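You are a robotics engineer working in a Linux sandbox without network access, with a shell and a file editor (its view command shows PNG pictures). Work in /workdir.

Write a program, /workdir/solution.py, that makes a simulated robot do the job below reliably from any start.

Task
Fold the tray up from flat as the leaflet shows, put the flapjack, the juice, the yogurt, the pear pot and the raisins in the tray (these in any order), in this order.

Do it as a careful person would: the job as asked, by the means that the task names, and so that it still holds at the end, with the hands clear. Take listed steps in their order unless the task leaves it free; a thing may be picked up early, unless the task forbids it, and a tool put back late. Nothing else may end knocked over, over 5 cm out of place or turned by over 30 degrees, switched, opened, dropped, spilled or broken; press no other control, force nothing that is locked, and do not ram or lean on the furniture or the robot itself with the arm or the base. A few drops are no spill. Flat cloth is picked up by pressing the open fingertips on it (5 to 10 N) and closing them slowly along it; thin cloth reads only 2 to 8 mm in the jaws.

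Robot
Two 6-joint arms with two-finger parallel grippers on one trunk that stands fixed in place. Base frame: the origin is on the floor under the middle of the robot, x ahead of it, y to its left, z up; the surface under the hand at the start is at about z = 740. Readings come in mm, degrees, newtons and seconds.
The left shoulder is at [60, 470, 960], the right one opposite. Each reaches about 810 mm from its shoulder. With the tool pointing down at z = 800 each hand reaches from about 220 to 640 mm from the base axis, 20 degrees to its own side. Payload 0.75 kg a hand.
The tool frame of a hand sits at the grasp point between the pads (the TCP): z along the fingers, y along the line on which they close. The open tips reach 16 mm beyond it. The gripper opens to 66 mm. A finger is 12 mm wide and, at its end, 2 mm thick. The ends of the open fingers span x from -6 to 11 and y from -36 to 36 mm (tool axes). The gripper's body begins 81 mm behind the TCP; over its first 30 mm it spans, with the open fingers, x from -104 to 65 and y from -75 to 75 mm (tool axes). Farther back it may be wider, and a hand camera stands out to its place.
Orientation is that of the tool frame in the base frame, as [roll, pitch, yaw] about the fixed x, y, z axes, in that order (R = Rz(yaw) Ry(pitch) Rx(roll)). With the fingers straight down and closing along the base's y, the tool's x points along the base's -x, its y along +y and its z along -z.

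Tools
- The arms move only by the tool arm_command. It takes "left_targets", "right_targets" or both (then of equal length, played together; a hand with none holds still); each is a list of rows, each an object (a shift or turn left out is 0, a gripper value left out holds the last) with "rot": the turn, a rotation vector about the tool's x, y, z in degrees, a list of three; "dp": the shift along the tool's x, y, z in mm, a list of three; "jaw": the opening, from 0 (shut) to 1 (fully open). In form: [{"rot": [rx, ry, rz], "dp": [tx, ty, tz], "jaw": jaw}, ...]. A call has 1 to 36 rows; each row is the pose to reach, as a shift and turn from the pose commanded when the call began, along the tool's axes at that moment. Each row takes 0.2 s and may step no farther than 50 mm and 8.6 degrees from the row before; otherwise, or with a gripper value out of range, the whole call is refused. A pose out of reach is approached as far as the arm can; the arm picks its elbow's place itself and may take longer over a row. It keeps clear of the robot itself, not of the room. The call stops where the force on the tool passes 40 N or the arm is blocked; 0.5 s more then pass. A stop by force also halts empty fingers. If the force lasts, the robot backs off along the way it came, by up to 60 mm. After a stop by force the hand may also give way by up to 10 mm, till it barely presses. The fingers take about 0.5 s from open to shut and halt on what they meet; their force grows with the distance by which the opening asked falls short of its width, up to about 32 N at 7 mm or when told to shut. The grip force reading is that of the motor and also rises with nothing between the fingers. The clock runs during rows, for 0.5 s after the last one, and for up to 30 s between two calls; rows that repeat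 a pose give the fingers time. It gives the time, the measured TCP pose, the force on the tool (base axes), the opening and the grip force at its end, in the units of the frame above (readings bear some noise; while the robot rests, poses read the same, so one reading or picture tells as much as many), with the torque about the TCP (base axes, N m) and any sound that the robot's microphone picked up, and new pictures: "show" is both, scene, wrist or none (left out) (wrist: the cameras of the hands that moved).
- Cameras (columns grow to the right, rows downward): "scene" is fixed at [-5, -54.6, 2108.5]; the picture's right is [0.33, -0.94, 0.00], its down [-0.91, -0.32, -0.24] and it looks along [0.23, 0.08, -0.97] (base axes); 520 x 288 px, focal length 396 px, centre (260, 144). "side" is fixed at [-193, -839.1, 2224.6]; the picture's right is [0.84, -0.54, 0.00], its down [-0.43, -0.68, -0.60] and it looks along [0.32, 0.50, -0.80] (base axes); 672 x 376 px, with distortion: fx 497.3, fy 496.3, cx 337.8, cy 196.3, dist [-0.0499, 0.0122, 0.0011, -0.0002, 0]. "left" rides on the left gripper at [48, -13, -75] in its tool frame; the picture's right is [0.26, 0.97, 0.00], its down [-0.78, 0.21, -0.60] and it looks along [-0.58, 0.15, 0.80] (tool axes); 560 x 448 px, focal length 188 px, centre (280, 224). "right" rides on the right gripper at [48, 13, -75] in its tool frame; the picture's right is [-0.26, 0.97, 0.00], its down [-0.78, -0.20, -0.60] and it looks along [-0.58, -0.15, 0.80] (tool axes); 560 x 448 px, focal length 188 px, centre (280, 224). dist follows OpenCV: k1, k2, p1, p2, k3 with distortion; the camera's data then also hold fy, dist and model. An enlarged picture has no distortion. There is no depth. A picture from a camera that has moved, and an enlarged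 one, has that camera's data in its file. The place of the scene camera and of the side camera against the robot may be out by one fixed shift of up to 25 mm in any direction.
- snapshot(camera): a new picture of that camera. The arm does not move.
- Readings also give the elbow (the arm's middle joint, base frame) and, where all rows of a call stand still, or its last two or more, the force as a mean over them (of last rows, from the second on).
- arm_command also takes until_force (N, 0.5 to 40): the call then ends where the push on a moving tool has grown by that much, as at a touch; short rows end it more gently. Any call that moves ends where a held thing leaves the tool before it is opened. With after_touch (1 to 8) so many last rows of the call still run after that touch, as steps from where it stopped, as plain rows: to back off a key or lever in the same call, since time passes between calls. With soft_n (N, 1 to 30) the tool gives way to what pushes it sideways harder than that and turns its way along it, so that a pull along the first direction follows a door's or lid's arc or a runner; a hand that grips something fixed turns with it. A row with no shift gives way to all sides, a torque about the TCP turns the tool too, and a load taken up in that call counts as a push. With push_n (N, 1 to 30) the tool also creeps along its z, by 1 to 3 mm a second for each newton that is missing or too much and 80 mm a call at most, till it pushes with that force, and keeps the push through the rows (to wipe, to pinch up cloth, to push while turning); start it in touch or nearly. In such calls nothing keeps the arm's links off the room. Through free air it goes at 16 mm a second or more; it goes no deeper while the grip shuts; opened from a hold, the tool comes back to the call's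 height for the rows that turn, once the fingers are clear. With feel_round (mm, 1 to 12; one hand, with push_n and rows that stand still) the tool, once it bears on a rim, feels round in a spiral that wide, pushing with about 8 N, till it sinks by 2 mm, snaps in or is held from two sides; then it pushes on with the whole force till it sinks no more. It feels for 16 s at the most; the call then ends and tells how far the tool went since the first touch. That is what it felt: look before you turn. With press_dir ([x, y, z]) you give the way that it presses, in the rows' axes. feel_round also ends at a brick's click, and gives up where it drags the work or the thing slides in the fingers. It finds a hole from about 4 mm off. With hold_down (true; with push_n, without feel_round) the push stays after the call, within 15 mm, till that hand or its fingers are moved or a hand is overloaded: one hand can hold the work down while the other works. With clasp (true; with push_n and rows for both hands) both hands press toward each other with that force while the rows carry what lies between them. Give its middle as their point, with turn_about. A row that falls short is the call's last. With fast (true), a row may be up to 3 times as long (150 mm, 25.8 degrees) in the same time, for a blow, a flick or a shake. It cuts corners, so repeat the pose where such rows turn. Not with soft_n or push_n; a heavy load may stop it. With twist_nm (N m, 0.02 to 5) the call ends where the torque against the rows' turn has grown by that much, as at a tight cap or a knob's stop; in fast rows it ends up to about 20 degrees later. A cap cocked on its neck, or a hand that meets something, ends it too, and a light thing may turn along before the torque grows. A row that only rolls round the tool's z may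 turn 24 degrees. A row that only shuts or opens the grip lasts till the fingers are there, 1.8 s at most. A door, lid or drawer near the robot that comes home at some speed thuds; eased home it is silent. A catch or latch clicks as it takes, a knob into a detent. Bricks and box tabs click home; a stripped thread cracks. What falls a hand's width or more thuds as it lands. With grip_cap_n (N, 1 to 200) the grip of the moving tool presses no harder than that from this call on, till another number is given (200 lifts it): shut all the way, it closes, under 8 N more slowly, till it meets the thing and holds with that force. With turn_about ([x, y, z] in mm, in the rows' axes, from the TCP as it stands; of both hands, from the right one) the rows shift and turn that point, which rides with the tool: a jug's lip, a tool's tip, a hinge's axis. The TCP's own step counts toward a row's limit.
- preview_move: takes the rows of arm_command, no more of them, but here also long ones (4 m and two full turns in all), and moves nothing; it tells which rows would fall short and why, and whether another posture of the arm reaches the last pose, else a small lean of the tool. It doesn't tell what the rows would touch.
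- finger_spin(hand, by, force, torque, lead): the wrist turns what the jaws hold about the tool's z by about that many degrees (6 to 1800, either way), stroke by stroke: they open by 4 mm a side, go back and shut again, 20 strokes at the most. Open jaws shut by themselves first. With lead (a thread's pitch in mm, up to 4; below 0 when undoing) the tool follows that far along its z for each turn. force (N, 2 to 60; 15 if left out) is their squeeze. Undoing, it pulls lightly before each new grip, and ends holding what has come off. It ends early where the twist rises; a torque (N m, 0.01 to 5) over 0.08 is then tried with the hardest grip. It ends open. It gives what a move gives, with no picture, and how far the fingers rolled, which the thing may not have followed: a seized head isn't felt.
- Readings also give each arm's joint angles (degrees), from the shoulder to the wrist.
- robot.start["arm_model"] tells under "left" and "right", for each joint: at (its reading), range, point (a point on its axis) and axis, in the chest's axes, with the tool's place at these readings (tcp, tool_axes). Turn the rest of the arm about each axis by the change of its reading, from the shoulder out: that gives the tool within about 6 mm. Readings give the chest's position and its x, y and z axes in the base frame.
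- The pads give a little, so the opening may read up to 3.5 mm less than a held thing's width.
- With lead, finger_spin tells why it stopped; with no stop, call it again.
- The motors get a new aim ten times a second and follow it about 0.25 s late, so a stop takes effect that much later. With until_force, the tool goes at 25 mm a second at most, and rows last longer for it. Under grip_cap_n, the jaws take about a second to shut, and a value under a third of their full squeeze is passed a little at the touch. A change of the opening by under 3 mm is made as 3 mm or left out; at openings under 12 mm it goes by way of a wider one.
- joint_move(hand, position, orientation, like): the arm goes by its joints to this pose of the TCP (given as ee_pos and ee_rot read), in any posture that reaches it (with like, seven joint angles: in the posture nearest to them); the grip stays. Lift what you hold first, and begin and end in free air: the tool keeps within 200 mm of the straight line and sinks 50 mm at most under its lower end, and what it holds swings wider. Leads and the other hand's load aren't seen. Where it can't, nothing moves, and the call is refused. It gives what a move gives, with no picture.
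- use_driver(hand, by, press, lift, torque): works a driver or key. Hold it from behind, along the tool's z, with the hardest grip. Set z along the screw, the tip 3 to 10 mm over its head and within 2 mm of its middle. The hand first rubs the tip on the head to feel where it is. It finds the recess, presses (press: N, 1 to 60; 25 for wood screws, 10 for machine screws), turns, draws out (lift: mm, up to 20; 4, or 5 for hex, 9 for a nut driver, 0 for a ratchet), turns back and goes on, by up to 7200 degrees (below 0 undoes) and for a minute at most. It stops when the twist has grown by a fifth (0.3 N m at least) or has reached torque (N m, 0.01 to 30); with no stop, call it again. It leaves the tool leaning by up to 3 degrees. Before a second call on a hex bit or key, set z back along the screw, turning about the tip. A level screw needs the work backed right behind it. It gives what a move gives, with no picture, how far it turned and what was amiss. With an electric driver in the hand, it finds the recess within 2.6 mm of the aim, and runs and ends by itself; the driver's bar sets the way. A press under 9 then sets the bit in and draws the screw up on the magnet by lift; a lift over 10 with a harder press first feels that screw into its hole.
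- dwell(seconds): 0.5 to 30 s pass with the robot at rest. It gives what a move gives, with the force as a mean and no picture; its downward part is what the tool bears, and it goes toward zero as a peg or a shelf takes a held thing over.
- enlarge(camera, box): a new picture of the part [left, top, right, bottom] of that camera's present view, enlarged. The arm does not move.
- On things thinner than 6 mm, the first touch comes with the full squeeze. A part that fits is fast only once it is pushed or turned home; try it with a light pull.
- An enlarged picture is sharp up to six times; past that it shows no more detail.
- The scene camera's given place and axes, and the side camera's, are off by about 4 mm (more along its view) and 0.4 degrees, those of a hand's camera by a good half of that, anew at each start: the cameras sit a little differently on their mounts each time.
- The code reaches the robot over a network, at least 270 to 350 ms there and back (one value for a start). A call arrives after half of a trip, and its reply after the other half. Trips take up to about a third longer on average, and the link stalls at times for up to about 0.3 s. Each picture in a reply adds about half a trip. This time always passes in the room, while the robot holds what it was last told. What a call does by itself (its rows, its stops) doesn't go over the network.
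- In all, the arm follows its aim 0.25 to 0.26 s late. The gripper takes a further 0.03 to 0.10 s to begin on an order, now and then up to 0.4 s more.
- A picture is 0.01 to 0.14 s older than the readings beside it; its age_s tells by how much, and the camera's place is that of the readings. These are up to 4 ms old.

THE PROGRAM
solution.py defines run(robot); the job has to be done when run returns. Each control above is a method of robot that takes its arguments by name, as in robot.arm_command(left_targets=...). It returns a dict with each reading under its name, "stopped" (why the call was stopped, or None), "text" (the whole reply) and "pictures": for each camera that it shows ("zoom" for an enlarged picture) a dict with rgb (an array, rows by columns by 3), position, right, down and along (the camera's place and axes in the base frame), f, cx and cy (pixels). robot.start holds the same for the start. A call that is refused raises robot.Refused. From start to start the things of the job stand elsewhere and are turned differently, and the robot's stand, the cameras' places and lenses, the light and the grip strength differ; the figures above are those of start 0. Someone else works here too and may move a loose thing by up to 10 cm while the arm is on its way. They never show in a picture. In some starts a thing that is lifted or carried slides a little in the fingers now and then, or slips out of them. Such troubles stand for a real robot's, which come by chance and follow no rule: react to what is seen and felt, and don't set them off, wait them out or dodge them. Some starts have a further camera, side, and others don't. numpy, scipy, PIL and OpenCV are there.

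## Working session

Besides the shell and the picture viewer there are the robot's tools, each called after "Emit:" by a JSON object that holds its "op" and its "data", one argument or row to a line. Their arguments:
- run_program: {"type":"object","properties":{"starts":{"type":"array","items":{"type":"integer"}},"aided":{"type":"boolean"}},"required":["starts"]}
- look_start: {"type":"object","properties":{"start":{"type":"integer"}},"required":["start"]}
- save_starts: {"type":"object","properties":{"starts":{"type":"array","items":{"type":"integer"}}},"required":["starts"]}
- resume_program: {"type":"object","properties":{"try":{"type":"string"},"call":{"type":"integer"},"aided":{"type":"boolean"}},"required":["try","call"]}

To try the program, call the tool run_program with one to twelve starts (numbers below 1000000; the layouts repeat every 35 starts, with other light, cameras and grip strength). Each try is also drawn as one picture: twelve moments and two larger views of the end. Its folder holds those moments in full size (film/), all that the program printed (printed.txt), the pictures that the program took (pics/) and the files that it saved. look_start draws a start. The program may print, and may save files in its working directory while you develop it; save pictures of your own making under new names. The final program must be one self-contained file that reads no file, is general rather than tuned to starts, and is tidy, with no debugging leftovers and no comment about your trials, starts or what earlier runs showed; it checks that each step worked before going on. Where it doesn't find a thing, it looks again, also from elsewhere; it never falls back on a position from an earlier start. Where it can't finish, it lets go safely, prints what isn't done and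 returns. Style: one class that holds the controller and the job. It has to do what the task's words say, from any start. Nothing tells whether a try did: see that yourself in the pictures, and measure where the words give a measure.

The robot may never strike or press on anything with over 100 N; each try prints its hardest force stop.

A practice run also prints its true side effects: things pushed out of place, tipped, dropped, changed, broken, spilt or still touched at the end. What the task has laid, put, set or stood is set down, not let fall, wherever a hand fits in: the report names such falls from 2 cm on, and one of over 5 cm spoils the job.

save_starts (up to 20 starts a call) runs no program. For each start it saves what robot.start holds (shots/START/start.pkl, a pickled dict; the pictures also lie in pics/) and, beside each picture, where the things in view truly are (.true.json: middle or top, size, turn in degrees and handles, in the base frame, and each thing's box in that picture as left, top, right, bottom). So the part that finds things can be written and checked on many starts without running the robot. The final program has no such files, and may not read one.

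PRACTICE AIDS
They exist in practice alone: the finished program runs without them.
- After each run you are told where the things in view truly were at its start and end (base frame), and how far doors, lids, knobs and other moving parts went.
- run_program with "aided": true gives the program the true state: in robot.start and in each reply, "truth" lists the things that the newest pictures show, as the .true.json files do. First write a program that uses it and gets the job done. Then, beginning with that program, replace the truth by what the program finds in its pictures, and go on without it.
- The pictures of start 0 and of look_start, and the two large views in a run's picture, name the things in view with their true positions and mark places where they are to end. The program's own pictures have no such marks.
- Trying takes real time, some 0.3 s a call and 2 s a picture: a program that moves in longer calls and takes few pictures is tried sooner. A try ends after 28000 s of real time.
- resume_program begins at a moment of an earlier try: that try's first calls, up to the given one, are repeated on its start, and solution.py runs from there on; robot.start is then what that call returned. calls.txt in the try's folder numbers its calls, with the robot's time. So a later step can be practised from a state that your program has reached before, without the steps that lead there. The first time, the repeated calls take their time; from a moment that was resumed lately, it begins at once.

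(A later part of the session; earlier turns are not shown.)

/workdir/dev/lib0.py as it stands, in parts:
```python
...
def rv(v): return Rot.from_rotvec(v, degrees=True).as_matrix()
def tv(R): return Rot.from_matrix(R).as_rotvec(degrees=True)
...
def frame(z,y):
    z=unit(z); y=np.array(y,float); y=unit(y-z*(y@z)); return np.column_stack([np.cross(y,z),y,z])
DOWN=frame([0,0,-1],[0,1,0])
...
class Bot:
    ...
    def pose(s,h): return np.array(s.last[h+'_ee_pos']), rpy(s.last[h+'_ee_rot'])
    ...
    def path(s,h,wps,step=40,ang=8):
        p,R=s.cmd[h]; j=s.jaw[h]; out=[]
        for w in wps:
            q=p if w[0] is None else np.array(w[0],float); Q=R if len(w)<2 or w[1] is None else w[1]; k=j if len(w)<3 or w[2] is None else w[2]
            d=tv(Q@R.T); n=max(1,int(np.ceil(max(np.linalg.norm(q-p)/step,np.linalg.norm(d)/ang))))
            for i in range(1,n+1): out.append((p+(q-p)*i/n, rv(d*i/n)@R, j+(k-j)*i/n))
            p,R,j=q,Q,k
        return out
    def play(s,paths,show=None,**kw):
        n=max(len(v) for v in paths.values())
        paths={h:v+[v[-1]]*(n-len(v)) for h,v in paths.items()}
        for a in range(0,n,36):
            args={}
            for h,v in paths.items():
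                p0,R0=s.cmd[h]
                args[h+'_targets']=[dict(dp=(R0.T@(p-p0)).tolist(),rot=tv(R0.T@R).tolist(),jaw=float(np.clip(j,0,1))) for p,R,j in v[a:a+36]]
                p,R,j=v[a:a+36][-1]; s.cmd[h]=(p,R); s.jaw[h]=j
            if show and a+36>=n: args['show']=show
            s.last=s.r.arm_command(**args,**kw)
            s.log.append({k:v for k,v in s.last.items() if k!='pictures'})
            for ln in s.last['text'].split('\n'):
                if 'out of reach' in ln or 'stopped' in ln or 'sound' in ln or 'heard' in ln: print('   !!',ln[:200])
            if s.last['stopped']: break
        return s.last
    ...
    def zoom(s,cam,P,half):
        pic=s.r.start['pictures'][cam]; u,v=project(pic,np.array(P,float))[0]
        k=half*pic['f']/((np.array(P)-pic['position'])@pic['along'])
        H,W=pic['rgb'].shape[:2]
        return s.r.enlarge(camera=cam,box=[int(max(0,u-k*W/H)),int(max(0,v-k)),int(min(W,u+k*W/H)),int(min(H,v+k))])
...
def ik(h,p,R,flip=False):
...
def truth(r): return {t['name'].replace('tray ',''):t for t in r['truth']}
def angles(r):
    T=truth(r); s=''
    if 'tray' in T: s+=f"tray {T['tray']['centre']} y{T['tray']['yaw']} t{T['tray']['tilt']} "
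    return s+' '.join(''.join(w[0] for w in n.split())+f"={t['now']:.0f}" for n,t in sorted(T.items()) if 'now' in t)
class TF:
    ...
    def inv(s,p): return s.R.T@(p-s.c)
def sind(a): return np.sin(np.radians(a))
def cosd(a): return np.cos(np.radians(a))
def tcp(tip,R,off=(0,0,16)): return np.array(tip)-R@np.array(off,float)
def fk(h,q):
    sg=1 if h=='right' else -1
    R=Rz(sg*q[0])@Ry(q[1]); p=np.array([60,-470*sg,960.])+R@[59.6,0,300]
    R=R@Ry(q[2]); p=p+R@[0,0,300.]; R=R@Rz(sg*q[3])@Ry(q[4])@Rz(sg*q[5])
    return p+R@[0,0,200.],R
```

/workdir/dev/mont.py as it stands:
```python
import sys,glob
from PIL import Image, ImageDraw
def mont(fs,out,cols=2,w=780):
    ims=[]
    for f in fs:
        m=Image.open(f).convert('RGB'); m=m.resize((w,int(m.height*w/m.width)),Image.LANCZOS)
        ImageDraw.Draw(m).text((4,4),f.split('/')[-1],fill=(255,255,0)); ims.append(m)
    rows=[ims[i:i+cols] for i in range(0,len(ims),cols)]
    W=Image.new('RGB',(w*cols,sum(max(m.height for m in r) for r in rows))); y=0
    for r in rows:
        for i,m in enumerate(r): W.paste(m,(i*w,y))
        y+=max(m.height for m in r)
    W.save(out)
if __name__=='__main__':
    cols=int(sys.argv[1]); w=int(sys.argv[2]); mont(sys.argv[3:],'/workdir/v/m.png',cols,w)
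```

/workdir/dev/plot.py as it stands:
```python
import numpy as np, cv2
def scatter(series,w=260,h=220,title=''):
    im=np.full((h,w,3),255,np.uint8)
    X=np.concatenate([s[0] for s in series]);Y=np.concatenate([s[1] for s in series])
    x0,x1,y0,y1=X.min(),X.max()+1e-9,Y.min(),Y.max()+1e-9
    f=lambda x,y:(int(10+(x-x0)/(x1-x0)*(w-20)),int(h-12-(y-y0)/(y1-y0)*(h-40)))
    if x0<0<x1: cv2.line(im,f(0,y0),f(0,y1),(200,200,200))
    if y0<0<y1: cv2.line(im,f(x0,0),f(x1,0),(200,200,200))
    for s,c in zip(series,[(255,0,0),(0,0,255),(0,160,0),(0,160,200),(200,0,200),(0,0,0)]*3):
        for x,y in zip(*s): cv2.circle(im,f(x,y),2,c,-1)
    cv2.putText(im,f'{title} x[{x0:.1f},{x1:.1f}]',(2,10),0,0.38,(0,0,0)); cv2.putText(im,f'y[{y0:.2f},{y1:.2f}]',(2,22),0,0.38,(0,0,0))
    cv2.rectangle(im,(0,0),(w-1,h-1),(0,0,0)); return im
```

View /workdir/v/m.png

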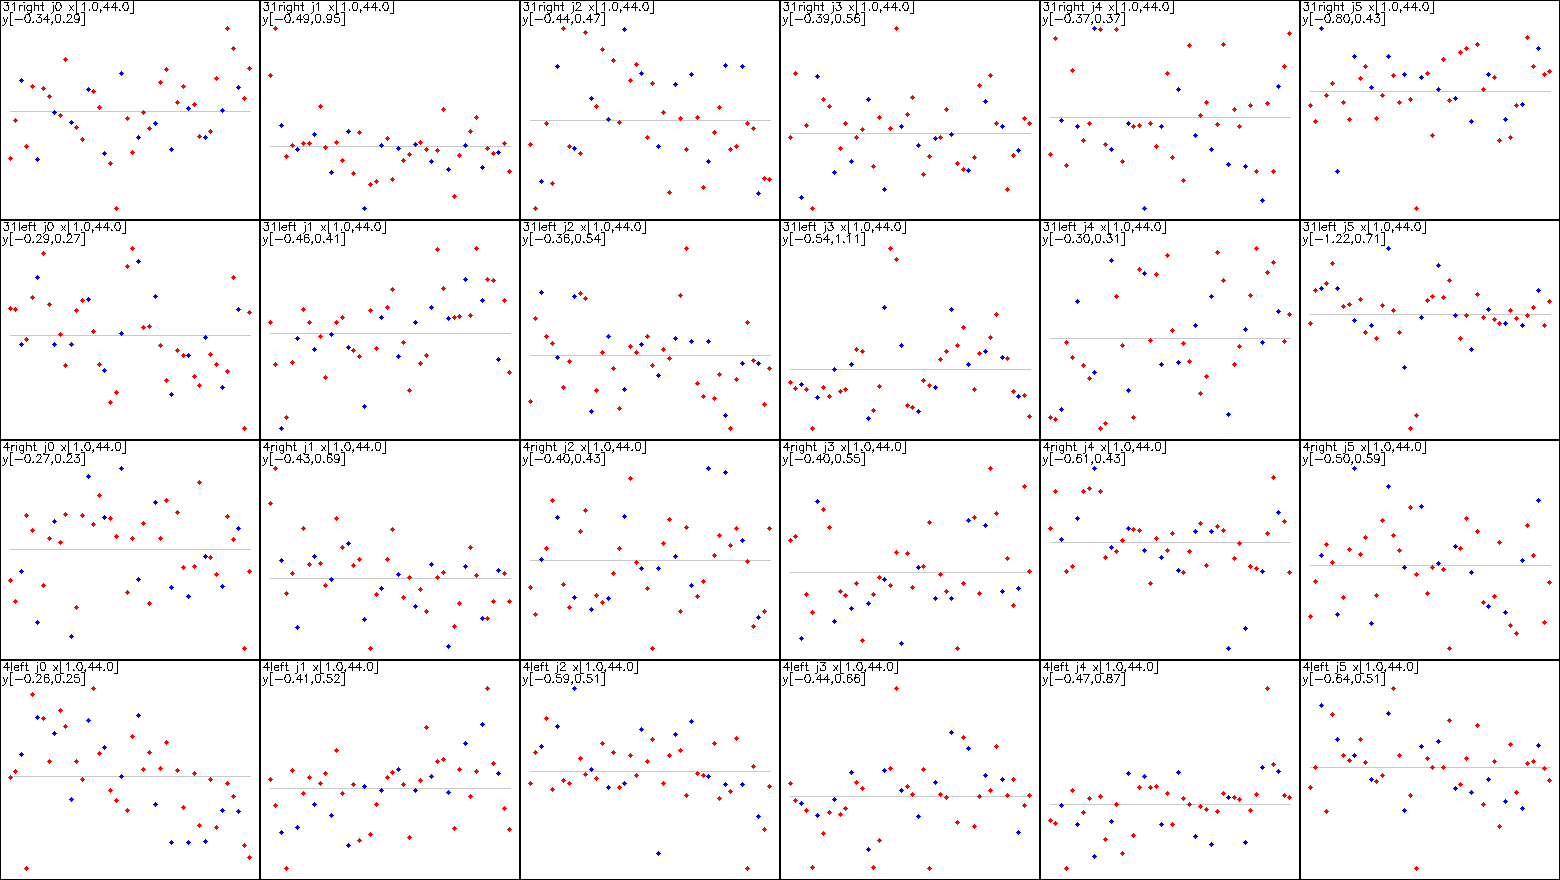

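```bash
cd /workdir; cat > dev/t4.py <<'E'
import sys; sys.path.insert(0,'dev')
from lib0 import *
from plot import *
from scipy.optimize import least_squares
np.set_printoptions(precision=2)
rows=[]
for st in (31,4):
    out=pickle.load(open(f'runs/011_start{st}/fr.pkl','rb'))
    for h in ('right','left'):
        Q=np.array([ik(h,*o[h]['pose']) for o in out])
        Q2=np.array([o[h]['q'] for o in out]); print('pose vs joints',(Q-Q2).std(0))
        PS=[[fk(h,c) for c in o[h]['qs'][-2:]] for o in out]
        def res(x):
            E=[]
            for i in range(1,len(out)):
                q=Q2[i-1].copy()
                for p,R in PS[i]:
                    c=ik(h,p+R@x[12:15],R@rv(x[15:18]))+x[6:12]; q=np.clip(q,c-x[:6],c+x[:6])
                a,A=fk(h,q); b,B=fk(h,Q2[i])
                E.append(np.r_[b-a,5*tv(B@A.T)])
            return np.r_[np.array(E).ravel(),x[6:]*.3]
        r=least_squares(res,np.r_[np.ones(6)*.3,np.zeros(12)],max_nfev=12); E=r.fun[:-12].reshape(-1,6)/[1,1,1,5,5,5]
        print(st,h,r.x,E.std(0))
        t=np.arange(1,len(out))
        rows.append(np.hstack([scatter([(t[t%3==0],E[t%3==0,j]),(t[t%3>0],E[t%3>0,j])],title=f'{st}{h} c{j}') for j in range(6)]))
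cv2.imwrite('v/m.png',np.vstack(rows))
E
python3 dev/t4.py
```

```text
pose vs joints [0.03 0.04 0.05 0.05 0.05 0.06]
31 right [ 0.24  1.04  0.45  0.16  0.32  0.18 -0.01  0.66 -0.03 -0.14  0.02  0.   -0.06  0.06 -1.17  0.05 -0.11 -0.  ] [0.73 0.93 1.37 0.17 0.23 0.13]
pose vs joints [0.04 0.04 0.04 0.04 0.05 0.05]
31 left [ 0.17  1.    0.47  0.15  0.25  0.12  0.1   0.03 -0.06  0.14  0.18  0.01 -0.53  0.28  0.38  0.27 -0.04 -0.01] [0.78 0.78 1.39 0.18 0.27 0.15]
pose vs joints [0.04 0.04 0.05 0.05 0.05 0.06]
4 right [ 0.18  1.03  0.56  0.16  0.32  0.15  0.02  0.45 -0.04  0.12  0.   -0.04  0.12 -0.32 -1.3  -0.06 -0.16 -0.04] [0.85 0.68 1.15 0.18 0.23 0.13]
pose vs joints [0.04 0.04 0.05 0.06 0.05 0.08]
4 left [ 0.17  1.09  0.46  0.13  0.29  0.15  0.06  0.41 -0.14  0.11  0.11  0.01 -0.18  0.31 -0.13  0.17 -0.02 -0.01] [0.76 0.67 1.12 0.16 0.23 0.13]
```

```bash
cd /workdir; cat > dev/lib1.py <<'E'
BAND=np.array([0.18,1.03,0.48,0.15,0.3,0.15]); SAG=np.array([0,0.4,0,0,0,0.])
CAL={31:{'right':[0.52,0.87,-1.27,-2.19,1.68,2.36],'left':[0.27,0.54,-1.13,-1.75,1.87,-1.23]},
     4:{'right':[-1.99,-0.6,0.45,4.73,0.25,2.78],'left':[1.58,-0.89,1.71,-1.86,-3.89,-4.34]}}
CAM={31:{'right':[-3.31,-0.68,2.4],'left':[-2.05,-2.47,0.22]},4:{'right':[-0.83,-0.01,2.7],'left':[-2.8,2.32,0.55]}}
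class Bot2(Bot):
    def __init__(s,robot,st):
        super().__init__(robot); s.off={h:np.array(v) for h,v in CAL[st].items()}; s.cam=CAM[st]
        s.bias={h:SAG.copy() for h in s.off}; s.dir={h:np.zeros(6) for h in s.off}
        s.aim={h:s.true(h) for h in s.off}
    def q(s,h): return ik(h,*s.pose(h))
    def true(s,h): return fk(h,s.q(h)+s.off[h])
    def line(s,h,wps,step=30,ang=6):
        keep=s.cmd[h]; s.cmd[h]=s.aim[h]; out=s.path(h,wps,step,ang); s.cmd[h]=keep; return out
    def run(s,paths,show=None,free=False,**kw):
        cmds={}
        for h,v in paths.items():
            q=ik(h,*s.aim[h])-s.off[h] if not free else s.q(h); d=s.dir[h]; rows=[]
            for p,R,j in v:
                n=ik(h,p,R)-s.off[h]; dq=n-q
                d=np.clip(d+dq/0.12,-1,1); q=n
                rows.append((*fk(h,n+BAND*d-s.bias[h]),j))
            s.dir[h]=d; s.aim[h]=v[-1][:2]; cmds[h]=rows
        s.play(cmds,show,**kw)
        if free and not s.last['stopped']:
            for h in paths: s.bias[h]+=0.5*(s.q(h)-(ik(h,*s.aim[h])-s.off[h]))
        return s.last
    def mv(s,h,*wps,step=30,ang=6,**kw): return s.run({h:s.line(h,wps,step,ang)},**kw)
    def st(s,h,tag,T,off=(0,0,16),look=True):
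        r=s.r.snapshot(camera=h) if look else None
        p,R=s.true(h); a,A=s.aim[h]; o=np.array(off,float)
        print('##',tag,'tip',T.inv(p+R@o),'err',T.R.T@(p+R@o-a-A@o),'F',T.R.T@s.last[h+'_ft_force'],'w',s.last[h+'_grip_width'],s.last[h+'_finger_force'],angles(r) if look else '')
        return r
E
cat > dev/e7.py <<'E'
def run(robot):
    b=Bot2(robot,31); T=TF(robot.start)
    def RR(al): return frame(T.v(0,sind(al),-cosd(al)),T.v(0,-1,0))
    def inner(w): return (0,-w/2-1,16)
    def outer(w): return (0,w/2+1,16)
    def at(y,z,al,w=66): return tcp(T(60,y,z),RR(al),inner(w)),RR(al),w/66
    b.run({'left':b.line('left',[([300,330,1000],DOWN)]),'right':b.line('right',[at(-68,150,3),at(-68,25,3)])},free=True)
    b.st('right','hover',T,inner(66))
    b.mv('right',at(-68,10,3),step=5,free=True); b.st('right','low',T,inner(66))
    b.mv('right',at(-68,-4,3),step=4); b.st('right','press',T,inner(66))
    b.mv('right',at(-68,-4,3,56),(None,),(None,)); b.st('right','close',T,inner(56))
    for al in (-5,-15,-25):
        b.mv('right',at(-68,-4,al,55),ang=2); b.st('right','rot%d'%al,T,inner(55))
    b.zoom('side',T(60,-80,20),100)
    b.mv('right',at(-68,-4,-25,66),(None,),(None,)); b.st('right','open',T,inner(66))
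    b.mv('right',at(-68,60,-25,66),step=10); b.st('right','up',T,inner(66))
E
cat dev/lib0.py dev/lib1.py dev/e7.py > solution.py
```

```text
(no output)
```

Emit:
{"op": "run_program", "data": {
  "starts": [31],
  "aided": true
}}

```text
start 31: the program ran to its end; ended at 25 s after 19 calls; force stops 0; side effects: none; picture: runs/012_start31/film.png
truly, at the start (base frame, mm): tray middle [396.0, -55.0, 741.0], turned -91.0 degrees; flapjack middle [475.0, -439.0, 751.0], turned 65.0 degrees; tray inside top [400.0, -55.0, 743.0], turned -91.0 degrees; juice middle [430.0, 334.0, 792.0], turned 59.0 degrees; yogurt middle [352.0, -473.0, 783.0], turned -104.0 degrees; pear pot middle [301.0, -353.0, 764.0], turned -169.0 degrees; raisins middle [366.0, 260.0, 776.0], turned 171.0 degrees; tray left outer wall middle [399.0, 85.0, 741.0], turned to 0.0 degrees (shut 90.0, open 0.0); tray right inner wall middle [392.0, -254.0, 741.0], turned to 0.0 degrees (shut 90.0, open 0.0); tray left front ear middle [297.0, 91.0, 741.0], turned to 0.0 degrees (shut 90.0, open 0.0); tray left wall top middle [399.0, 115.0, 741.0], turned to 0.0 degrees (shut 90.0, open 0.0); tray right wall top middle [392.0, -225.0, 741.0], turned to 0.0 degrees (shut 90.0, open 0.0); tray front wall middle [293.0, -53.0, 741.0], turned to 0.0 degrees (shut 90.0, open 0.0); tray left inner wall middle [400.0, 144.0, 741.0], turned to 0.0 degrees (shut 90.0, open 0.0); tray right outer wall middle [393.0, -195.0, 741.0], turned to 0.0 degrees (shut 90.0, open 0.0); tray right front ear middle [291.0, -198.0, 741.0], turned to 0.0 degrees (shut 90.0, open 0.0)
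truly, at the end (base frame, mm): tray middle [402.0, -55.0, 741.0], turned -91.0 degrees; flapjack middle [475.0, -439.0, 751.0], turned 65.0 degrees; tray inside top [406.0, -55.0, 743.0], turned -91.0 degrees; juice middle [430.0, 334.0, 792.0], turned 59.0 degrees; yogurt middle [352.0, -473.0, 783.0], turned -104.0 degrees; pear pot middle [301.0, -353.0, 764.0], turned -169.0 degrees; raisins middle [366.0, 260.0, 776.0], turned 171.0 degrees; tray front wall middle [299.0, -53.0, 742.0], turned to 0.7 degrees (shut 90.0, open 0.0); tray right front ear middle [297.0, -198.0, 742.0], turned to 0.0 degrees (shut 90.0, open 0.0); tray right outer wall middle [399.0, -195.0, 742.0], turned to 0.0 degrees (shut 90.0, open 0.0); tray right wall top middle [399.0, -225.0, 742.0], turned to -0.0 degrees (shut 90.0, open 0.0); tray right inner wall middle [398.0, -255.0, 742.0], turned to -0.0 degrees (shut 90.0, open 0.0); tray left front ear middle [302.0, 91.0, 742.0], turned to 0.0 degrees (shut 90.0, open 0.0); tray back wall middle [505.0, -57.0, 742.0], turned to 0.0 degrees (shut 90.0, open 0.0); tray right back ear middle [501.0, -201.0, 742.0], turned to 0.0 degrees (shut 90.0, open 0.0); tray left outer wall middle [404.0, 85.0, 742.0], turned to 0.2 degrees (shut 90.0, open 0.0)
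truly, parts that move: tray left outer wall turns from 90 (shut) to 0 (open) degrees: 0 at the start, 0 to 0.2 on the way, 0.2 at the end; tray right inner wall turns from 90 (shut) to 0 (open) degrees: 0 at the start, 0 to 0 on the way, -0 at the end; tray left front ear turns from 90 (shut) to 0 (open) degrees: 0 at the start, 0 to 0 on the way, 0 at the end; tray left wall top turns from 90 (shut) to 0 (open) degrees: 0 at the start, 0 to 0 on the way, 0 at the end; tray right wall top turns from 90 (shut) to 0 (open) degrees: 0 at the start, 0 to 0 on the way, -0 at the end; tray front wall turns from 90 (shut) to 0 (open) degrees: 0 at the start, 0 to 0.7 on the way, 0.7 at the end; tray left inner wall turns from 90 (shut) to 0 (open) degrees: 0 at the start, 0 to 0 on the way, 0 at the end; tray right outer wall turns from 90 (shut) to 0 (open) degrees: 0 at the start, 0 to 0 on the way, 0 at the end
## hover tip [ 62.7 -67.5  22.9] err [ 2.7  0.5 -2.1] F [-0.8  0.2  0.9] w 66.0 0.0 tray [396.0, -55.0, 741.0] y-91.0 t0 bw=0 fw=0 lfe=0 low=0 rbe=0 rfe=0 riw=0 row=0 rwt=0
## low tip [ 59.4 -65.8   9.9] err [-0.6  2.2 -0.1] F [ 2.  -0.9  1.9] w 66.0 0.1 tray [396.0, -55.0, 741.0] y-91.0 t0 bw=0 fw=0 lfe=0 low=0 rbe=0 rfe=0 riw=0 row=0 rwt=0
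## press tip [ 57.7 -65.2   3.1] err [-2.3  2.8  7.1] F [ 4.7 -3.1 14.4] w 66.0 0.1 tray [396.0, -55.0, 741.0] y-91.0 t0 bw=0 fw=0 lfe=0 low=0 rbe=0 rfe=0 riw=0 row=0 rwt=0
## close tip [ 57.  -73.    2.1] err [-3.  -5.   6.1] F [ 6.6 -9.8 13.8] w 56.9 3.3 tray [396.0, -55.0, 741.0] y-91.0 t0 bw=0 fw=0 lfe=0 low=0 rbe=0 rfe=0 riw=0 row=0 rwt=0
## rot-5 tip [ 56.2 -68.    2. ] err [-3.8  0.   6. ] F [ 3.8 -5.3  9.2] w 55.5 0.0 tray [401.0, -55.0, 742.0] y-91.0 t0 bw=0 fw=1 lfe=0 low=0 rbe=0 rfe=0 riw=-0 row=0 rwt=-0
## rot-15 tip [ 56.5 -67.7   2. ] err [-3.5  0.3  6. ] F [ 3.9 -5.3  9.1] w 55.4 0.0 tray [401.0, -55.0, 742.0] y-91.0 t0 bw=0 fw=1 lfe=0 low=0 rbe=0 rfe=0 riw=-0 row=0 rwt=-0
## rot-25 tip [ 56.6 -67.8   2.2] err [-3.4  0.2  6.2] F [ 3.8 -4.6  8.9] w 55.2 0.1 tray [401.0, -55.0, 742.0] y-91.0 t0 bw=0 fw=1 lfe=0 low=0 rbe=0 rfe=0 riw=-0 row=0 rwt=-0
## open tip [ 56.2 -65.3   2. ] err [-3.8  2.7  6. ] F [-4.2  4.4  3.4] w 65.8 0.0 tray [403.0, -54.0, 742.0] y-91.0 t0 bw=0 fw=1 lfe=0 low=0 rbe=0 rfe=0 riw=-0 row=0 rwt=-0
## up tip [ 59.9 -68.2  58.5] err [-0.1 -0.2 -1.5] F [ 0.1  0.1 -3. ] w 66.0 0.0 tray [402.0, -55.0, 741.0] y-91.0 t0 bw=0 fw=1 lfe=0 low=0 rbe=0 rfe=0 riw=-0 row=0 rwt=-0
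```

```bash
cd /workdir; cat > dev/e7.py <<'E'
def run(robot):
    b=Bot2(robot,31); T=TF(robot.start)
    def RR(al): return frame(T.v(0,sind(al),-cosd(al)),T.v(0,-1,0))
    def inner(w): return (0,-w/2-1,16)
    def outer(w): return (0,w/2+1,16)
    def at(y,z,al,w=66,j=None): return tcp(T(60,y,z),RR(al),inner(w)),RR(al),w/66 if j is None else j
    def zz(): robot.enlarge(camera='right',box=[300,100,440,212])
    b.run({'left':b.line('left',[([300,330,1000],DOWN)]),'right':b.line('right',[at(-70,150,2),at(-70,25,2)])},free=True)
    b.mv('right',at(-70,10,2),step=5,free=True)
    b.mv('right',at(-70,-5,2),step=4); b.st('right','press',T,inner(66)); zz()
    b.mv('right',at(-70,-5,1.5,60,0.7),(None,),(None,),(None,),(None,),grip_cap_n=5); b.st('right','close',T,inner(60)); zz()
    for al in (-1,-4,-10,-20,-30):
        b.mv('right',at(-70,-5,al,60,0.7),ang=1.5); b.st('right','rot%d'%al,T,inner(60)); zz()
    b.mv('right',at(-70,-5,-30,60,1),(None,),(None,)); b.st('right','open',T,inner(66))
    b.mv('right',at(-70,60,-30,66),step=10); b.st('right','up',T,inner(66))
E
cat dev/lib0.py dev/lib1.py dev/e7.py > solution.py
```

```text
(no output)
```

Emit:
{"op": "run_program", "data": {
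  "starts": [31],
  "aided": true
}}

```text
start 31: the program ran to its end; ended at 32 s after 27 calls; force stops 0; side effects: none; picture: runs/013_start31/film.png
truly, at the start (base frame, mm): tray middle [396.0, -55.0, 741.0], turned -91.0 degrees; flapjack middle [475.0, -439.0, 751.0], turned 65.0 degrees; tray inside top [400.0, -55.0, 743.0], turned -91.0 degrees; juice middle [430.0, 334.0, 792.0], turned 59.0 degrees; yogurt middle [352.0, -473.0, 783.0], turned -104.0 degrees; pear pot middle [301.0, -353.0, 764.0], turned -169.0 degrees; raisins middle [366.0, 260.0, 776.0], turned 171.0 degrees; tray left outer wall middle [399.0, 85.0, 741.0], turned to 0.0 degrees (shut 90.0, open 0.0); tray right inner wall middle [392.0, -254.0, 741.0], turned to 0.0 degrees (shut 90.0, open 0.0); tray left front ear middle [297.0, 91.0, 741.0], turned to 0.0 degrees (shut 90.0, open 0.0); tray left wall top middle [399.0, 115.0, 741.0], turned to 0.0 degrees (shut 90.0, open 0.0); tray right wall top middle [392.0, -225.0, 741.0], turned to 0.0 degrees (shut 90.0, open 0.0); tray front wall middle [293.0, -53.0, 741.0], turned to 0.0 degrees (shut 90.0, open 0.0); tray left inner wall middle [400.0, 144.0, 741.0], turned to 0.0 degrees (shut 90.0, open 0.0); tray right outer wall middle [393.0, -195.0, 741.0], turned to 0.0 degrees (shut 90.0, open 0.0); tray right front ear middle [291.0, -198.0, 741.0], turned to 0.0 degrees (shut 90.0, open 0.0)
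truly, at the end (base frame, mm): tray middle [399.0, -51.0, 741.0], turned -92.0 degrees; flapjack middle [475.0, -439.0, 751.0], turned 65.0 degrees; tray inside top [403.0, -51.0, 743.0], turned -92.0 degrees; juice middle [430.0, 334.0, 792.0], turned 59.0 degrees; yogurt middle [352.0, -473.0, 783.0], turned -104.0 degrees; pear pot middle [301.0, -353.0, 764.0], turned -169.0 degrees; raisins middle [366.0, 260.0, 776.0], turned 171.0 degrees; tray front wall middle [296.0, -48.0, 742.0], turned to 0.2 degrees (shut 90.0, open 0.0); tray right front ear middle [293.0, -192.0, 742.0], turned to 0.0 degrees (shut 90.0, open 0.0); tray right outer wall middle [395.0, -191.0, 742.0], turned to 0.0 degrees (shut 90.0, open 0.0); tray right wall top middle [394.0, -221.0, 742.0], turned to -0.0 degrees (shut 90.0, open 0.0); tray right inner wall middle [393.0, -250.0, 742.0], turned to -0.0 degrees (shut 90.0, open 0.0); tray back wall middle [503.0, -54.0, 742.0], turned to 0.0 degrees (shut 90.0, open 0.0); tray left front ear middle [302.0, 96.0, 742.0], turned to 0.0 degrees (shut 90.0, open 0.0); tray right back ear middle [497.0, -199.0, 742.0], turned to 0.0 degrees (shut 90.0, open 0.0); tray left outer wall middle [404.0, 89.0, 742.0], turned to 0.1 degrees (shut 90.0, open 0.0)
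truly, parts that move: tray left outer wall turns from 90 (shut) to 0 (open) degrees: 0 at the start, 0 to 0.1 on the way, 0.1 at the end; tray right inner wall turns from 90 (shut) to 0 (open) degrees: 0 at the start, 0 to 0 on the way, -0 at the end; tray left front ear turns from 90 (shut) to 0 (open) degrees: 0 at the start, 0 to 0 on the way, 0 at the end; tray left wall top turns from 90 (shut) to 0 (open) degrees: 0 at the start, 0 to 0 on the way, 0 at the end; tray right wall top turns from 90 (shut) to 0 (open) degrees: 0 at the start, 0 to 0 on the way, -0 at the end; tray front wall turns from 90 (shut) to 0 (open) degrees: 0 at the start, 0 to 5.9 on the way, 0.2 at the end; tray left inner wall turns from 90 (shut) to 0 (open) degrees: 0 at the start, 0 to 0 on the way, 0 at the end; tray right outer wall turns from 90 (shut) to 0 (open) degrees: 0 at the start, 0 to 0 on the way, 0 at the end
## press tip [ 58.6 -67.4   2.1] err [-1.4  2.6  7.1] F [ 5.2 -3.2 15.1] w 66.0 0.4 tray [398.0, -53.0, 742.0] y-91.0 t0 bw=-0 fw=0 lfe=0 low=0 rbe=0 rfe=0 riw=-0 row=0 rwt=-0
## close tip [ 57.  -67.6   1.9] err [-3.   2.4  6.9] F [ 4.7 -5.8 11.7] w 58.8 5.8 tray [398.0, -52.0, 742.0] y-92.0 t0 bw=-0 fw=0 lfe=0 low=0 rbe=0 rfe=0 riw=-0 row=0 rwt=-0
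## rot-1 tip [ 56.8 -67.2   1.8] err [-3.2  2.8  6.8] F [ 5.8 -5.4 10.4] w 58.8 5.3 tray [398.0, -52.0, 741.0] y-92.0 t0 bw=-0 fw=3 lfe=0 low=0 rbe=0 rfe=0 riw=-0 row=0 rwt=-0
## rot-4 tip [ 56.6 -67.2   2. ] err [-3.4  2.8  7. ] F [ 4.2 -4.5  8.6] w 58.4 4.6 tray [398.0, -52.0, 741.0] y-92.0 t0 bw=0 fw=6 lfe=0 low=0 rbe=0 rfe=0 riw=-0 row=0 rwt=-0
## rot-10 tip [ 56.4 -64.6   1.1] err [-3.6  5.4  6.1] F [ 1.9 -1.   5.1] w 47.7 0.0 tray [397.0, -52.0, 742.0] y-92.0 t0 bw=0 fw=0 lfe=0 low=0 rbe=0 rfe=0 riw=-0 row=0 rwt=-0
## rot-20 tip [ 56.8 -65.6   0.2] err [-3.2  4.4  5.2] F [ 1.6 -1.6  4.9] w 47.6 0.3 tray [397.0, -52.0, 742.0] y-92.0 t0 bw=0 fw=0 lfe=0 low=0 rbe=0 rfe=0 riw=-0 row=0 rwt=-0
## rot-30 tip [ 57.3 -66.4  -0.7] err [-2.7  3.6  4.3] F [ 3.5 -3.4  4.5] w 47.5 0.2 tray [396.0, -52.0, 741.0] y-92.0 t0 bw=0 fw=0 lfe=0 low=0 rbe=0 rfe=0 riw=-0 row=0 rwt=-0
## open tip [ 55.8 -67.5   1.5] err [-4.2 -0.1  8. ] F [ 4.1 -6.9 12.1] w 64.6 0.0 tray [399.0, -50.0, 742.0] y-92.0 t0 bw=0 fw=0 lfe=0 low=0 rbe=0 rfe=0 riw=-0 row=0 rwt=-0
## up tip [ 58.8 -69.8  58.4] err [-1.2  0.2 -1.6] F [ 0.1 -0.5 -2.2] w 66.0 0.0 tray [399.0, -51.0, 741.0] y-92.0 t0 bw=0 fw=0 lfe=0 low=0 rbe=0 rfe=0 riw=-0 row=0 rwt=-0
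```

```bash
cd /workdir; python3 dev/mont.py 3 520 $(ls runs/013_start31/pics/*zoom.png | head -6)
```

```text
(no output)
```

View /workdir/v/m.png

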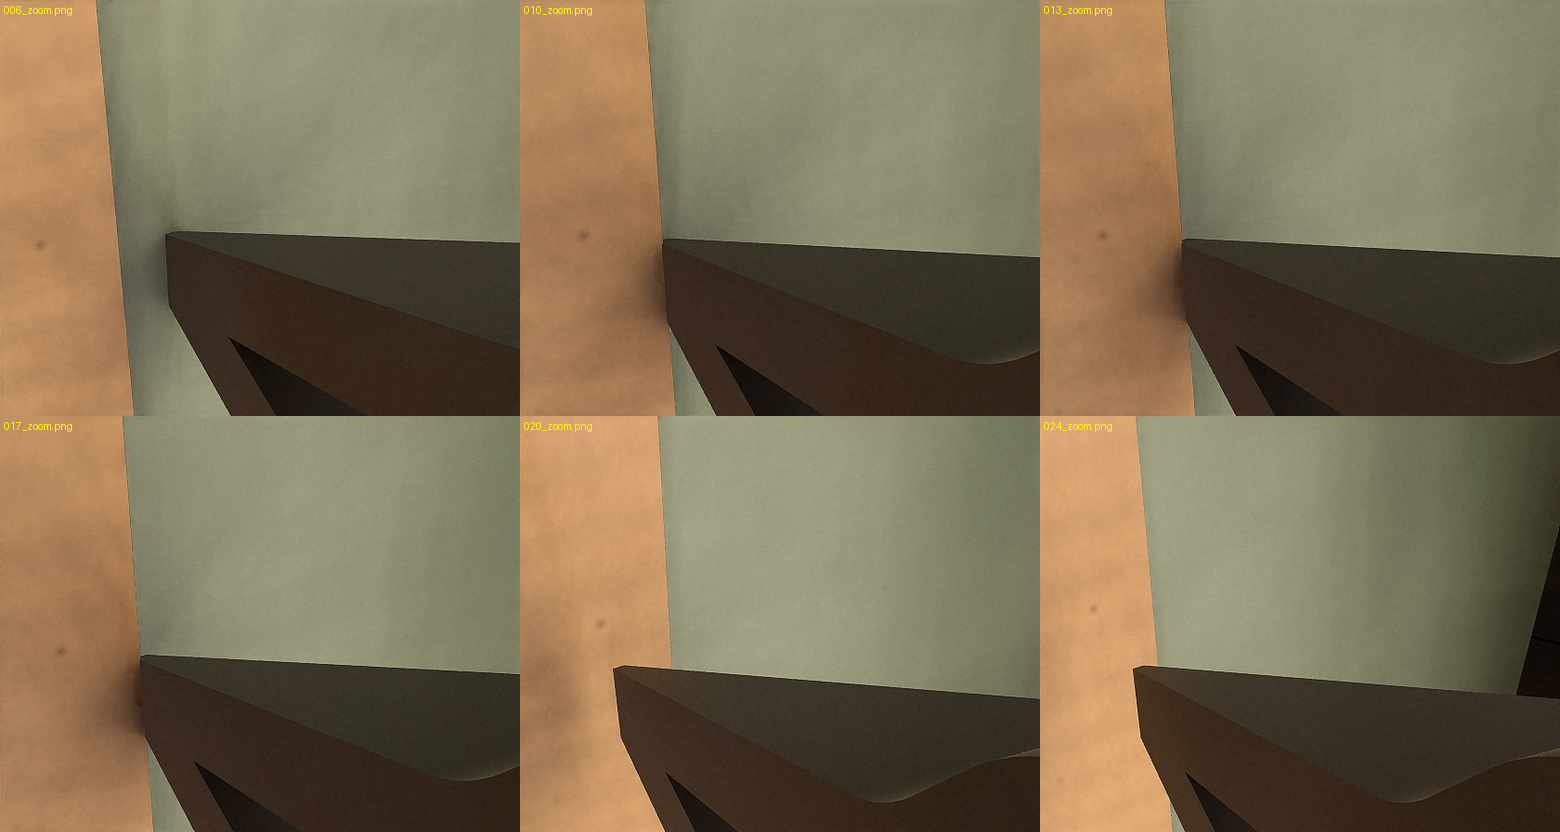

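```bash
cd /workdir; cat > dev/e7.py <<'E'
def run(robot):
    b=Bot2(robot,31); T=TF(robot.start)
    def RR(al): return frame(T.v(0,sind(al),-cosd(al)),T.v(0,-1,0))
    def inner(w): return (0,-w/2-1,16)
    def outer(w): return (0,w/2+1,16)
    def at(y,z,al,w=66,j=None): return tcp(T(60,y,z),RR(al),inner(w)),RR(al),w/66 if j is None else j
    def zz(): robot.enlarge(camera='right',box=[300,100,440,212])
    b.run({'left':b.line('left',[([300,330,1000],DOWN)]),'right':b.line('right',[at(-70,150,2),at(-70,25,2)])},free=True)
    for cap,deep,end in ((5,-6,-30),(9,-12,-30),(9,-12,-45)):
        T=TF(robot.snapshot(camera='right'))
        b.mv('right',at(-70,10,2),step=5,free=True)
        b.mv('right',at(-70,deep,2),step=4); b.st('right','press',T,inner(66))
        b.mv('right',at(-70,deep,1.5,60,0.6),(None,),(None,),(None,),(None,),grip_cap_n=cap); b.st('right','close',T,inner(60),False)
        b.mv('right',at(-70,deep,end,60,0.6),ang=4); b.st('right','rot',T,inner(60)); zz()
        b.mv('right',at(-70,deep,end,60,1),(None,),(None,)); b.st('right','open',T,inner(66))
        r=b.mv('right',at(-60,60,end,66),step=10); r=b.st('right','up',T,inner(66))
        if truth(r)['front wall']['now']>3: break
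        b.mv('right',at(-70,25,2),free=True)
E
cat dev/lib0.py dev/lib1.py dev/e7.py > solution.py
```

```text
(no output)
```

Emit:
{"op": "run_program", "data": {
  "starts": [31],
  "aided": true
}}

```text
start 31: the program ran to its end; ended at 59 s after 40 calls; force stops 0; side effects: none; picture: runs/014_start31/film.png
truly, at the start (base frame, mm): tray middle [396.0, -55.0, 741.0], turned -91.0 degrees; flapjack middle [475.0, -439.0, 751.0], turned 65.0 degrees; tray inside top [400.0, -55.0, 743.0], turned -91.0 degrees; juice middle [430.0, 334.0, 792.0], turned 59.0 degrees; yogurt middle [352.0, -473.0, 783.0], turned -104.0 degrees; pear pot middle [301.0, -353.0, 764.0], turned -169.0 degrees; raisins middle [366.0, 260.0, 776.0], turned 171.0 degrees; tray left outer wall middle [399.0, 85.0, 741.0], turned to 0.0 degrees (shut 90.0, open 0.0); tray right inner wall middle [392.0, -254.0, 741.0], turned to 0.0 degrees (shut 90.0, open 0.0); tray left front ear middle [297.0, 91.0, 741.0], turned to 0.0 degrees (shut 90.0, open 0.0); tray left wall top middle [399.0, 115.0, 741.0], turned to 0.0 degrees (shut 90.0, open 0.0); tray right wall top middle [392.0, -225.0, 741.0], turned to 0.0 degrees (shut 90.0, open 0.0); tray front wall middle [293.0, -53.0, 741.0], turned to 0.0 degrees (shut 90.0, open 0.0); tray left inner wall middle [400.0, 144.0, 741.0], turned to 0.0 degrees (shut 90.0, open 0.0); tray right outer wall middle [393.0, -195.0, 741.0], turned to 0.0 degrees (shut 90.0, open 0.0); tray right front ear middle [291.0, -198.0, 741.0], turned to 0.0 degrees (shut 90.0, open 0.0)
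truly, at the end (base frame, mm): tray middle [411.0, -49.0, 742.0], turned -93.0 degrees; flapjack middle [475.0, -439.0, 751.0], turned 65.0 degrees; tray inside top [415.0, -49.0, 743.0], turned -93.0 degrees; juice middle [430.0, 334.0, 792.0], turned 59.0 degrees; yogurt middle [352.0, -473.0, 783.0], turned -104.0 degrees; pear pot middle [301.0, -353.0, 764.0], turned -169.0 degrees; raisins middle [366.0, 260.0, 776.0], turned 171.0 degrees; tray front wall middle [308.0, -44.0, 742.0], turned to 1.3 degrees (shut 90.0, open 0.0); tray right front ear middle [302.0, -188.0, 742.0], turned to 0.2 degrees (shut 90.0, open 0.0); tray right outer wall middle [404.0, -189.0, 742.0], turned to 0.3 degrees (shut 90.0, open 0.0); tray right wall top middle [403.0, -218.0, 742.0], turned to 0.2 degrees (shut 90.0, open 0.0); tray right inner wall middle [401.0, -248.0, 742.0], turned to 0.2 degrees (shut 90.0, open 0.0); tray left front ear middle [317.0, 100.0, 742.0], turned to 0.1 degrees (shut 90.0, open 0.0); tray back wall middle [514.0, -54.0, 742.0], turned to -0.1 degrees (shut 90.0, open 0.0); tray right back ear middle [506.0, -198.0, 742.0], turned to 0.1 degrees (shut 90.0, open 0.0); tray left outer wall middle [418.0, 91.0, 742.0], turned to 0.4 degrees (shut 90.0, open 0.0)
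truly, parts that move: tray left outer wall turns from 90 (shut) to 0 (open) degrees: 0 at the start, 0 to 0.4 on the way, 0.4 at the end; tray right inner wall turns from 90 (shut) to 0 (open) degrees: 0 at the start, 0 to 0.2 on the way, 0.2 at the end; tray left front ear turns from 90 (shut) to 0 (open) degrees: 0 at the start, 0 to 0.1 on the way, 0.1 at the end; tray left wall top turns from 90 (shut) to 0 (open) degrees: 0 at the start, 0 to 0 on the way, 0 at the end; tray right wall top turns from 90 (shut) to 0 (open) degrees: 0 at the start, 0 to 0.2 on the way, 0.2 at the end; tray front wall turns from 90 (shut) to 0 (open) degrees: 0 at the start, 0 to 1.3 on the way, 1.3 at the end; tray left inner wall turns from 90 (shut) to 0 (open) degrees: 0 at the start, 0 to 0 on the way, 0 at the end; tray right outer wall turns from 90 (shut) to 0 (open) degrees: 0 at the start, 0 to 0.3 on the way, 0.3 at the end
## press tip [ 58.6 -68.    2. ] err [-1.4  2.   8. ] F [ 7.6 -3.5 19.6] w 65.7 0.0 tray [397.0, -53.0, 742.0] y-91.0 t0 bw=-0 fw=0 lfe=0 low=0 rbe=0 rfe=0 riw=-0 row=0 rwt=-0
## close tip [ 56.8 -67.4   2.1] err [-3.2  2.6  8.1] F [ 6.4 -5.4 13.2] w 58.9 5.5 
## rot tip [ 57.5 -65.8  -2.5] err [-2.5  4.2  3.5] F [ 2.7 -3.   3.1] w 40.6 0.1 tray [395.0, -51.0, 742.0] y-92.0 t0 bw=0 fw=0 lfe=0 low=0 rbe=0 rfe=0 riw=-0 row=0 rwt=-0
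## open tip [ 55.2 -68.3   1.4] err [-4.8 -0.9  8.9] F [ 5.7 -6.7 16.5] w 64.1 0.0 tray [399.0, -49.0, 742.0] y-92.0 t0 bw=0 fw=0 lfe=0 low=0 rbe=0 rfe=0 riw=-0 row=0 rwt=-0
## up tip [ 59.2 -60.   58.2] err [-0.8  0.  -1.8] F [-0.1  0.1 -3.4] w 66.0 0.1 tray [401.0, -50.0, 741.0] y-92.0 t0 bw=0 fw=0 lfe=0 low=0 rbe=0 rfe=0 riw=-0 row=0 rwt=-0
## press tip [ 56.3 -68.1   1.8] err [-3.7  1.9 13.8] F [11.9 -6.4 23.4] w 66.0 0.1 tray [401.0, -49.0, 742.0] y-92.0 t0 bw=0 fw=0 lfe=0 low=0 rbe=0 rfe=0 riw=-0 row=0 rwt=-0
## close tip [ 54.9 -67.9   2. ] err [-5.1  2.1 14. ] F [ 7.2 -6.1 20.6] w 59.1 9.0 
## rot tip [ 54.7 -62.8  -2.3] err [-5.3  7.2  9.7] F [2.3 0.3 8.7] w 42.0 0.1 tray [400.0, -48.0, 742.0] y-93.0 t0 bw=0 fw=0 lfe=0 low=0 rbe=0 rfe=0 riw=-0 row=0 rwt=-0
## open tip [ 53.2 -66.9   1. ] err [-6.8  0.5 14.5] F [ 6.  -6.  23.1] w 63.2 0.0 tray [403.0, -45.0, 742.0] y-92.0 t0 bw=0 fw=0 lfe=0 low=0 rbe=0 rfe=0 riw=-0 row=0 rwt=-0
## up tip [ 60.  -60.9  57.1] err [-0.  -0.9 -2.9] F [-1.2 -0.2 -3.1] w 65.8 0.1 tray [405.0, -47.0, 741.0] y-92.0 t0 bw=0 fw=0 lfe=0 low=0 rbe=0 rfe=0 riw=-0 row=0 rwt=-0
## press tip [ 57.1 -66.8   1.9] err [-2.9  3.2 13.9] F [10.4 -6.3 22.6] w 66.0 0.5 tray [407.0, -45.0, 741.0] y-92.0 t0 bw=0 fw=0 lfe=0 low=0 rbe=0 rfe=0 riw=-0 row=0 rwt=-0
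## close tip [ 55.1 -66.5   2.1] err [-4.9  3.5 14.1] F [ 7.9 -5.3 20.9] w 58.8 9.1 
## rot tip [ 56.2 -65.   -5.3] err [-3.8  5.   6.7] F [ 3.2 -3.6  6.5] w 38.7 0.0 tray [405.0, -43.0, 742.0] y-93.0 t0 bw=0 fw=0 lfe=0 low=0 rbe=0 rfe=0 riw=-0 row=0 rwt=-0
## open tip [ 54.4 -68.1   0.7] err [-5.6 -0.3 14.8] F [ 5.  -5.8 19.1] w 63.3 0.0 tray [408.0, -41.0, 742.0] y-93.0 t0 bw=0 fw=0 lfe=0 low=0 rbe=0 rfe=0 riw=-0 row=0 rwt=-0
## up tip [ 59.2 -61.1  57.7] err [-0.8 -1.1 -2.3] F [-0.3 -0.  -3.9] w 65.7 0.2 tray [413.0, -46.0, 816.0] y-93.0 t15 bw=0 fw=1 lfe=0 low=-0 rbe=0 rfe=0 riw=-0 row=0 rwt=-0
```

```bash
cd /workdir; python3 - <<'E'
s=open('dev/lib0.py').read()
s=s.replace("s.log.append({k:v for k,v in s.last.items() if k!='pictures'})","s.log.append(dict({k:v for k,v in s.last.items() if k!='pictures'},cmd=dict(s.cmd)))")
open('dev/lib0.py','w').write(s)
E
cat > dev/e8.py <<'E'
def run(robot):
    b=Bot2(robot,31); T=TF(robot.start)
    RL=frame(T.v(sind(30),0,-cosd(30)),T.v(0,1,0))
    def RR(al): return frame(T.v(-sind(al),0,-cosd(al)),T.v(1,0,0))
    off=(0,34,16)
    def at(x,y,z,al): return tcp(T(x,y,z),RR(al),off),RR(al),1
    print(ik('right',*at(190,98,0,60)[:2]))
    b.run({'left':b.line('left',[(tcp(T(-40,20,150),RL),RL,0),(tcp(T(-40,20,15),RL),)]),'right':b.line('right',[at(192,98,150,60),at(192,98,20,60)])},free=True)
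    b.mv('left',(tcp(T(-40,20,-8),RL),),step=5); b.st('left','hold',T)
    T=TF(robot.snapshot(camera='right'))
    b.mv('right',at(192,98,8,60),step=5,free=True); b.st('right','low',T,off)
    b.mv('right',at(192,98,-3,60),step=4); b.st('right','down',T,off)
    for x in (180,170,160):
        b.mv('right',at(x,98,-3,60),step=4); b.st('right','x%d'%x,T,off)
    def arc(r,a,al): return at(110+r*cosd(a),98,1.5+r*sind(a),al)
    for a,al in ((30,45),(60,30),(90,10),(120,10),(150,-20)):
        pts=[arc(50,k,al) for k in range(15,a+1,15)]
        b.mv('right',pts[0],*pts[1:],step=10); b.st('right','arc%d'%a,T,off)
        b.mv('right',*pts[::-1],arc(55,5,45),step=10); b.st('right','rel',T,off)
    pickle.dump(b.log,open('log.pkl','wb'))
E
cat dev/lib0.py dev/lib1.py dev/e8.py > solution.py
```

```text
(no output)
```

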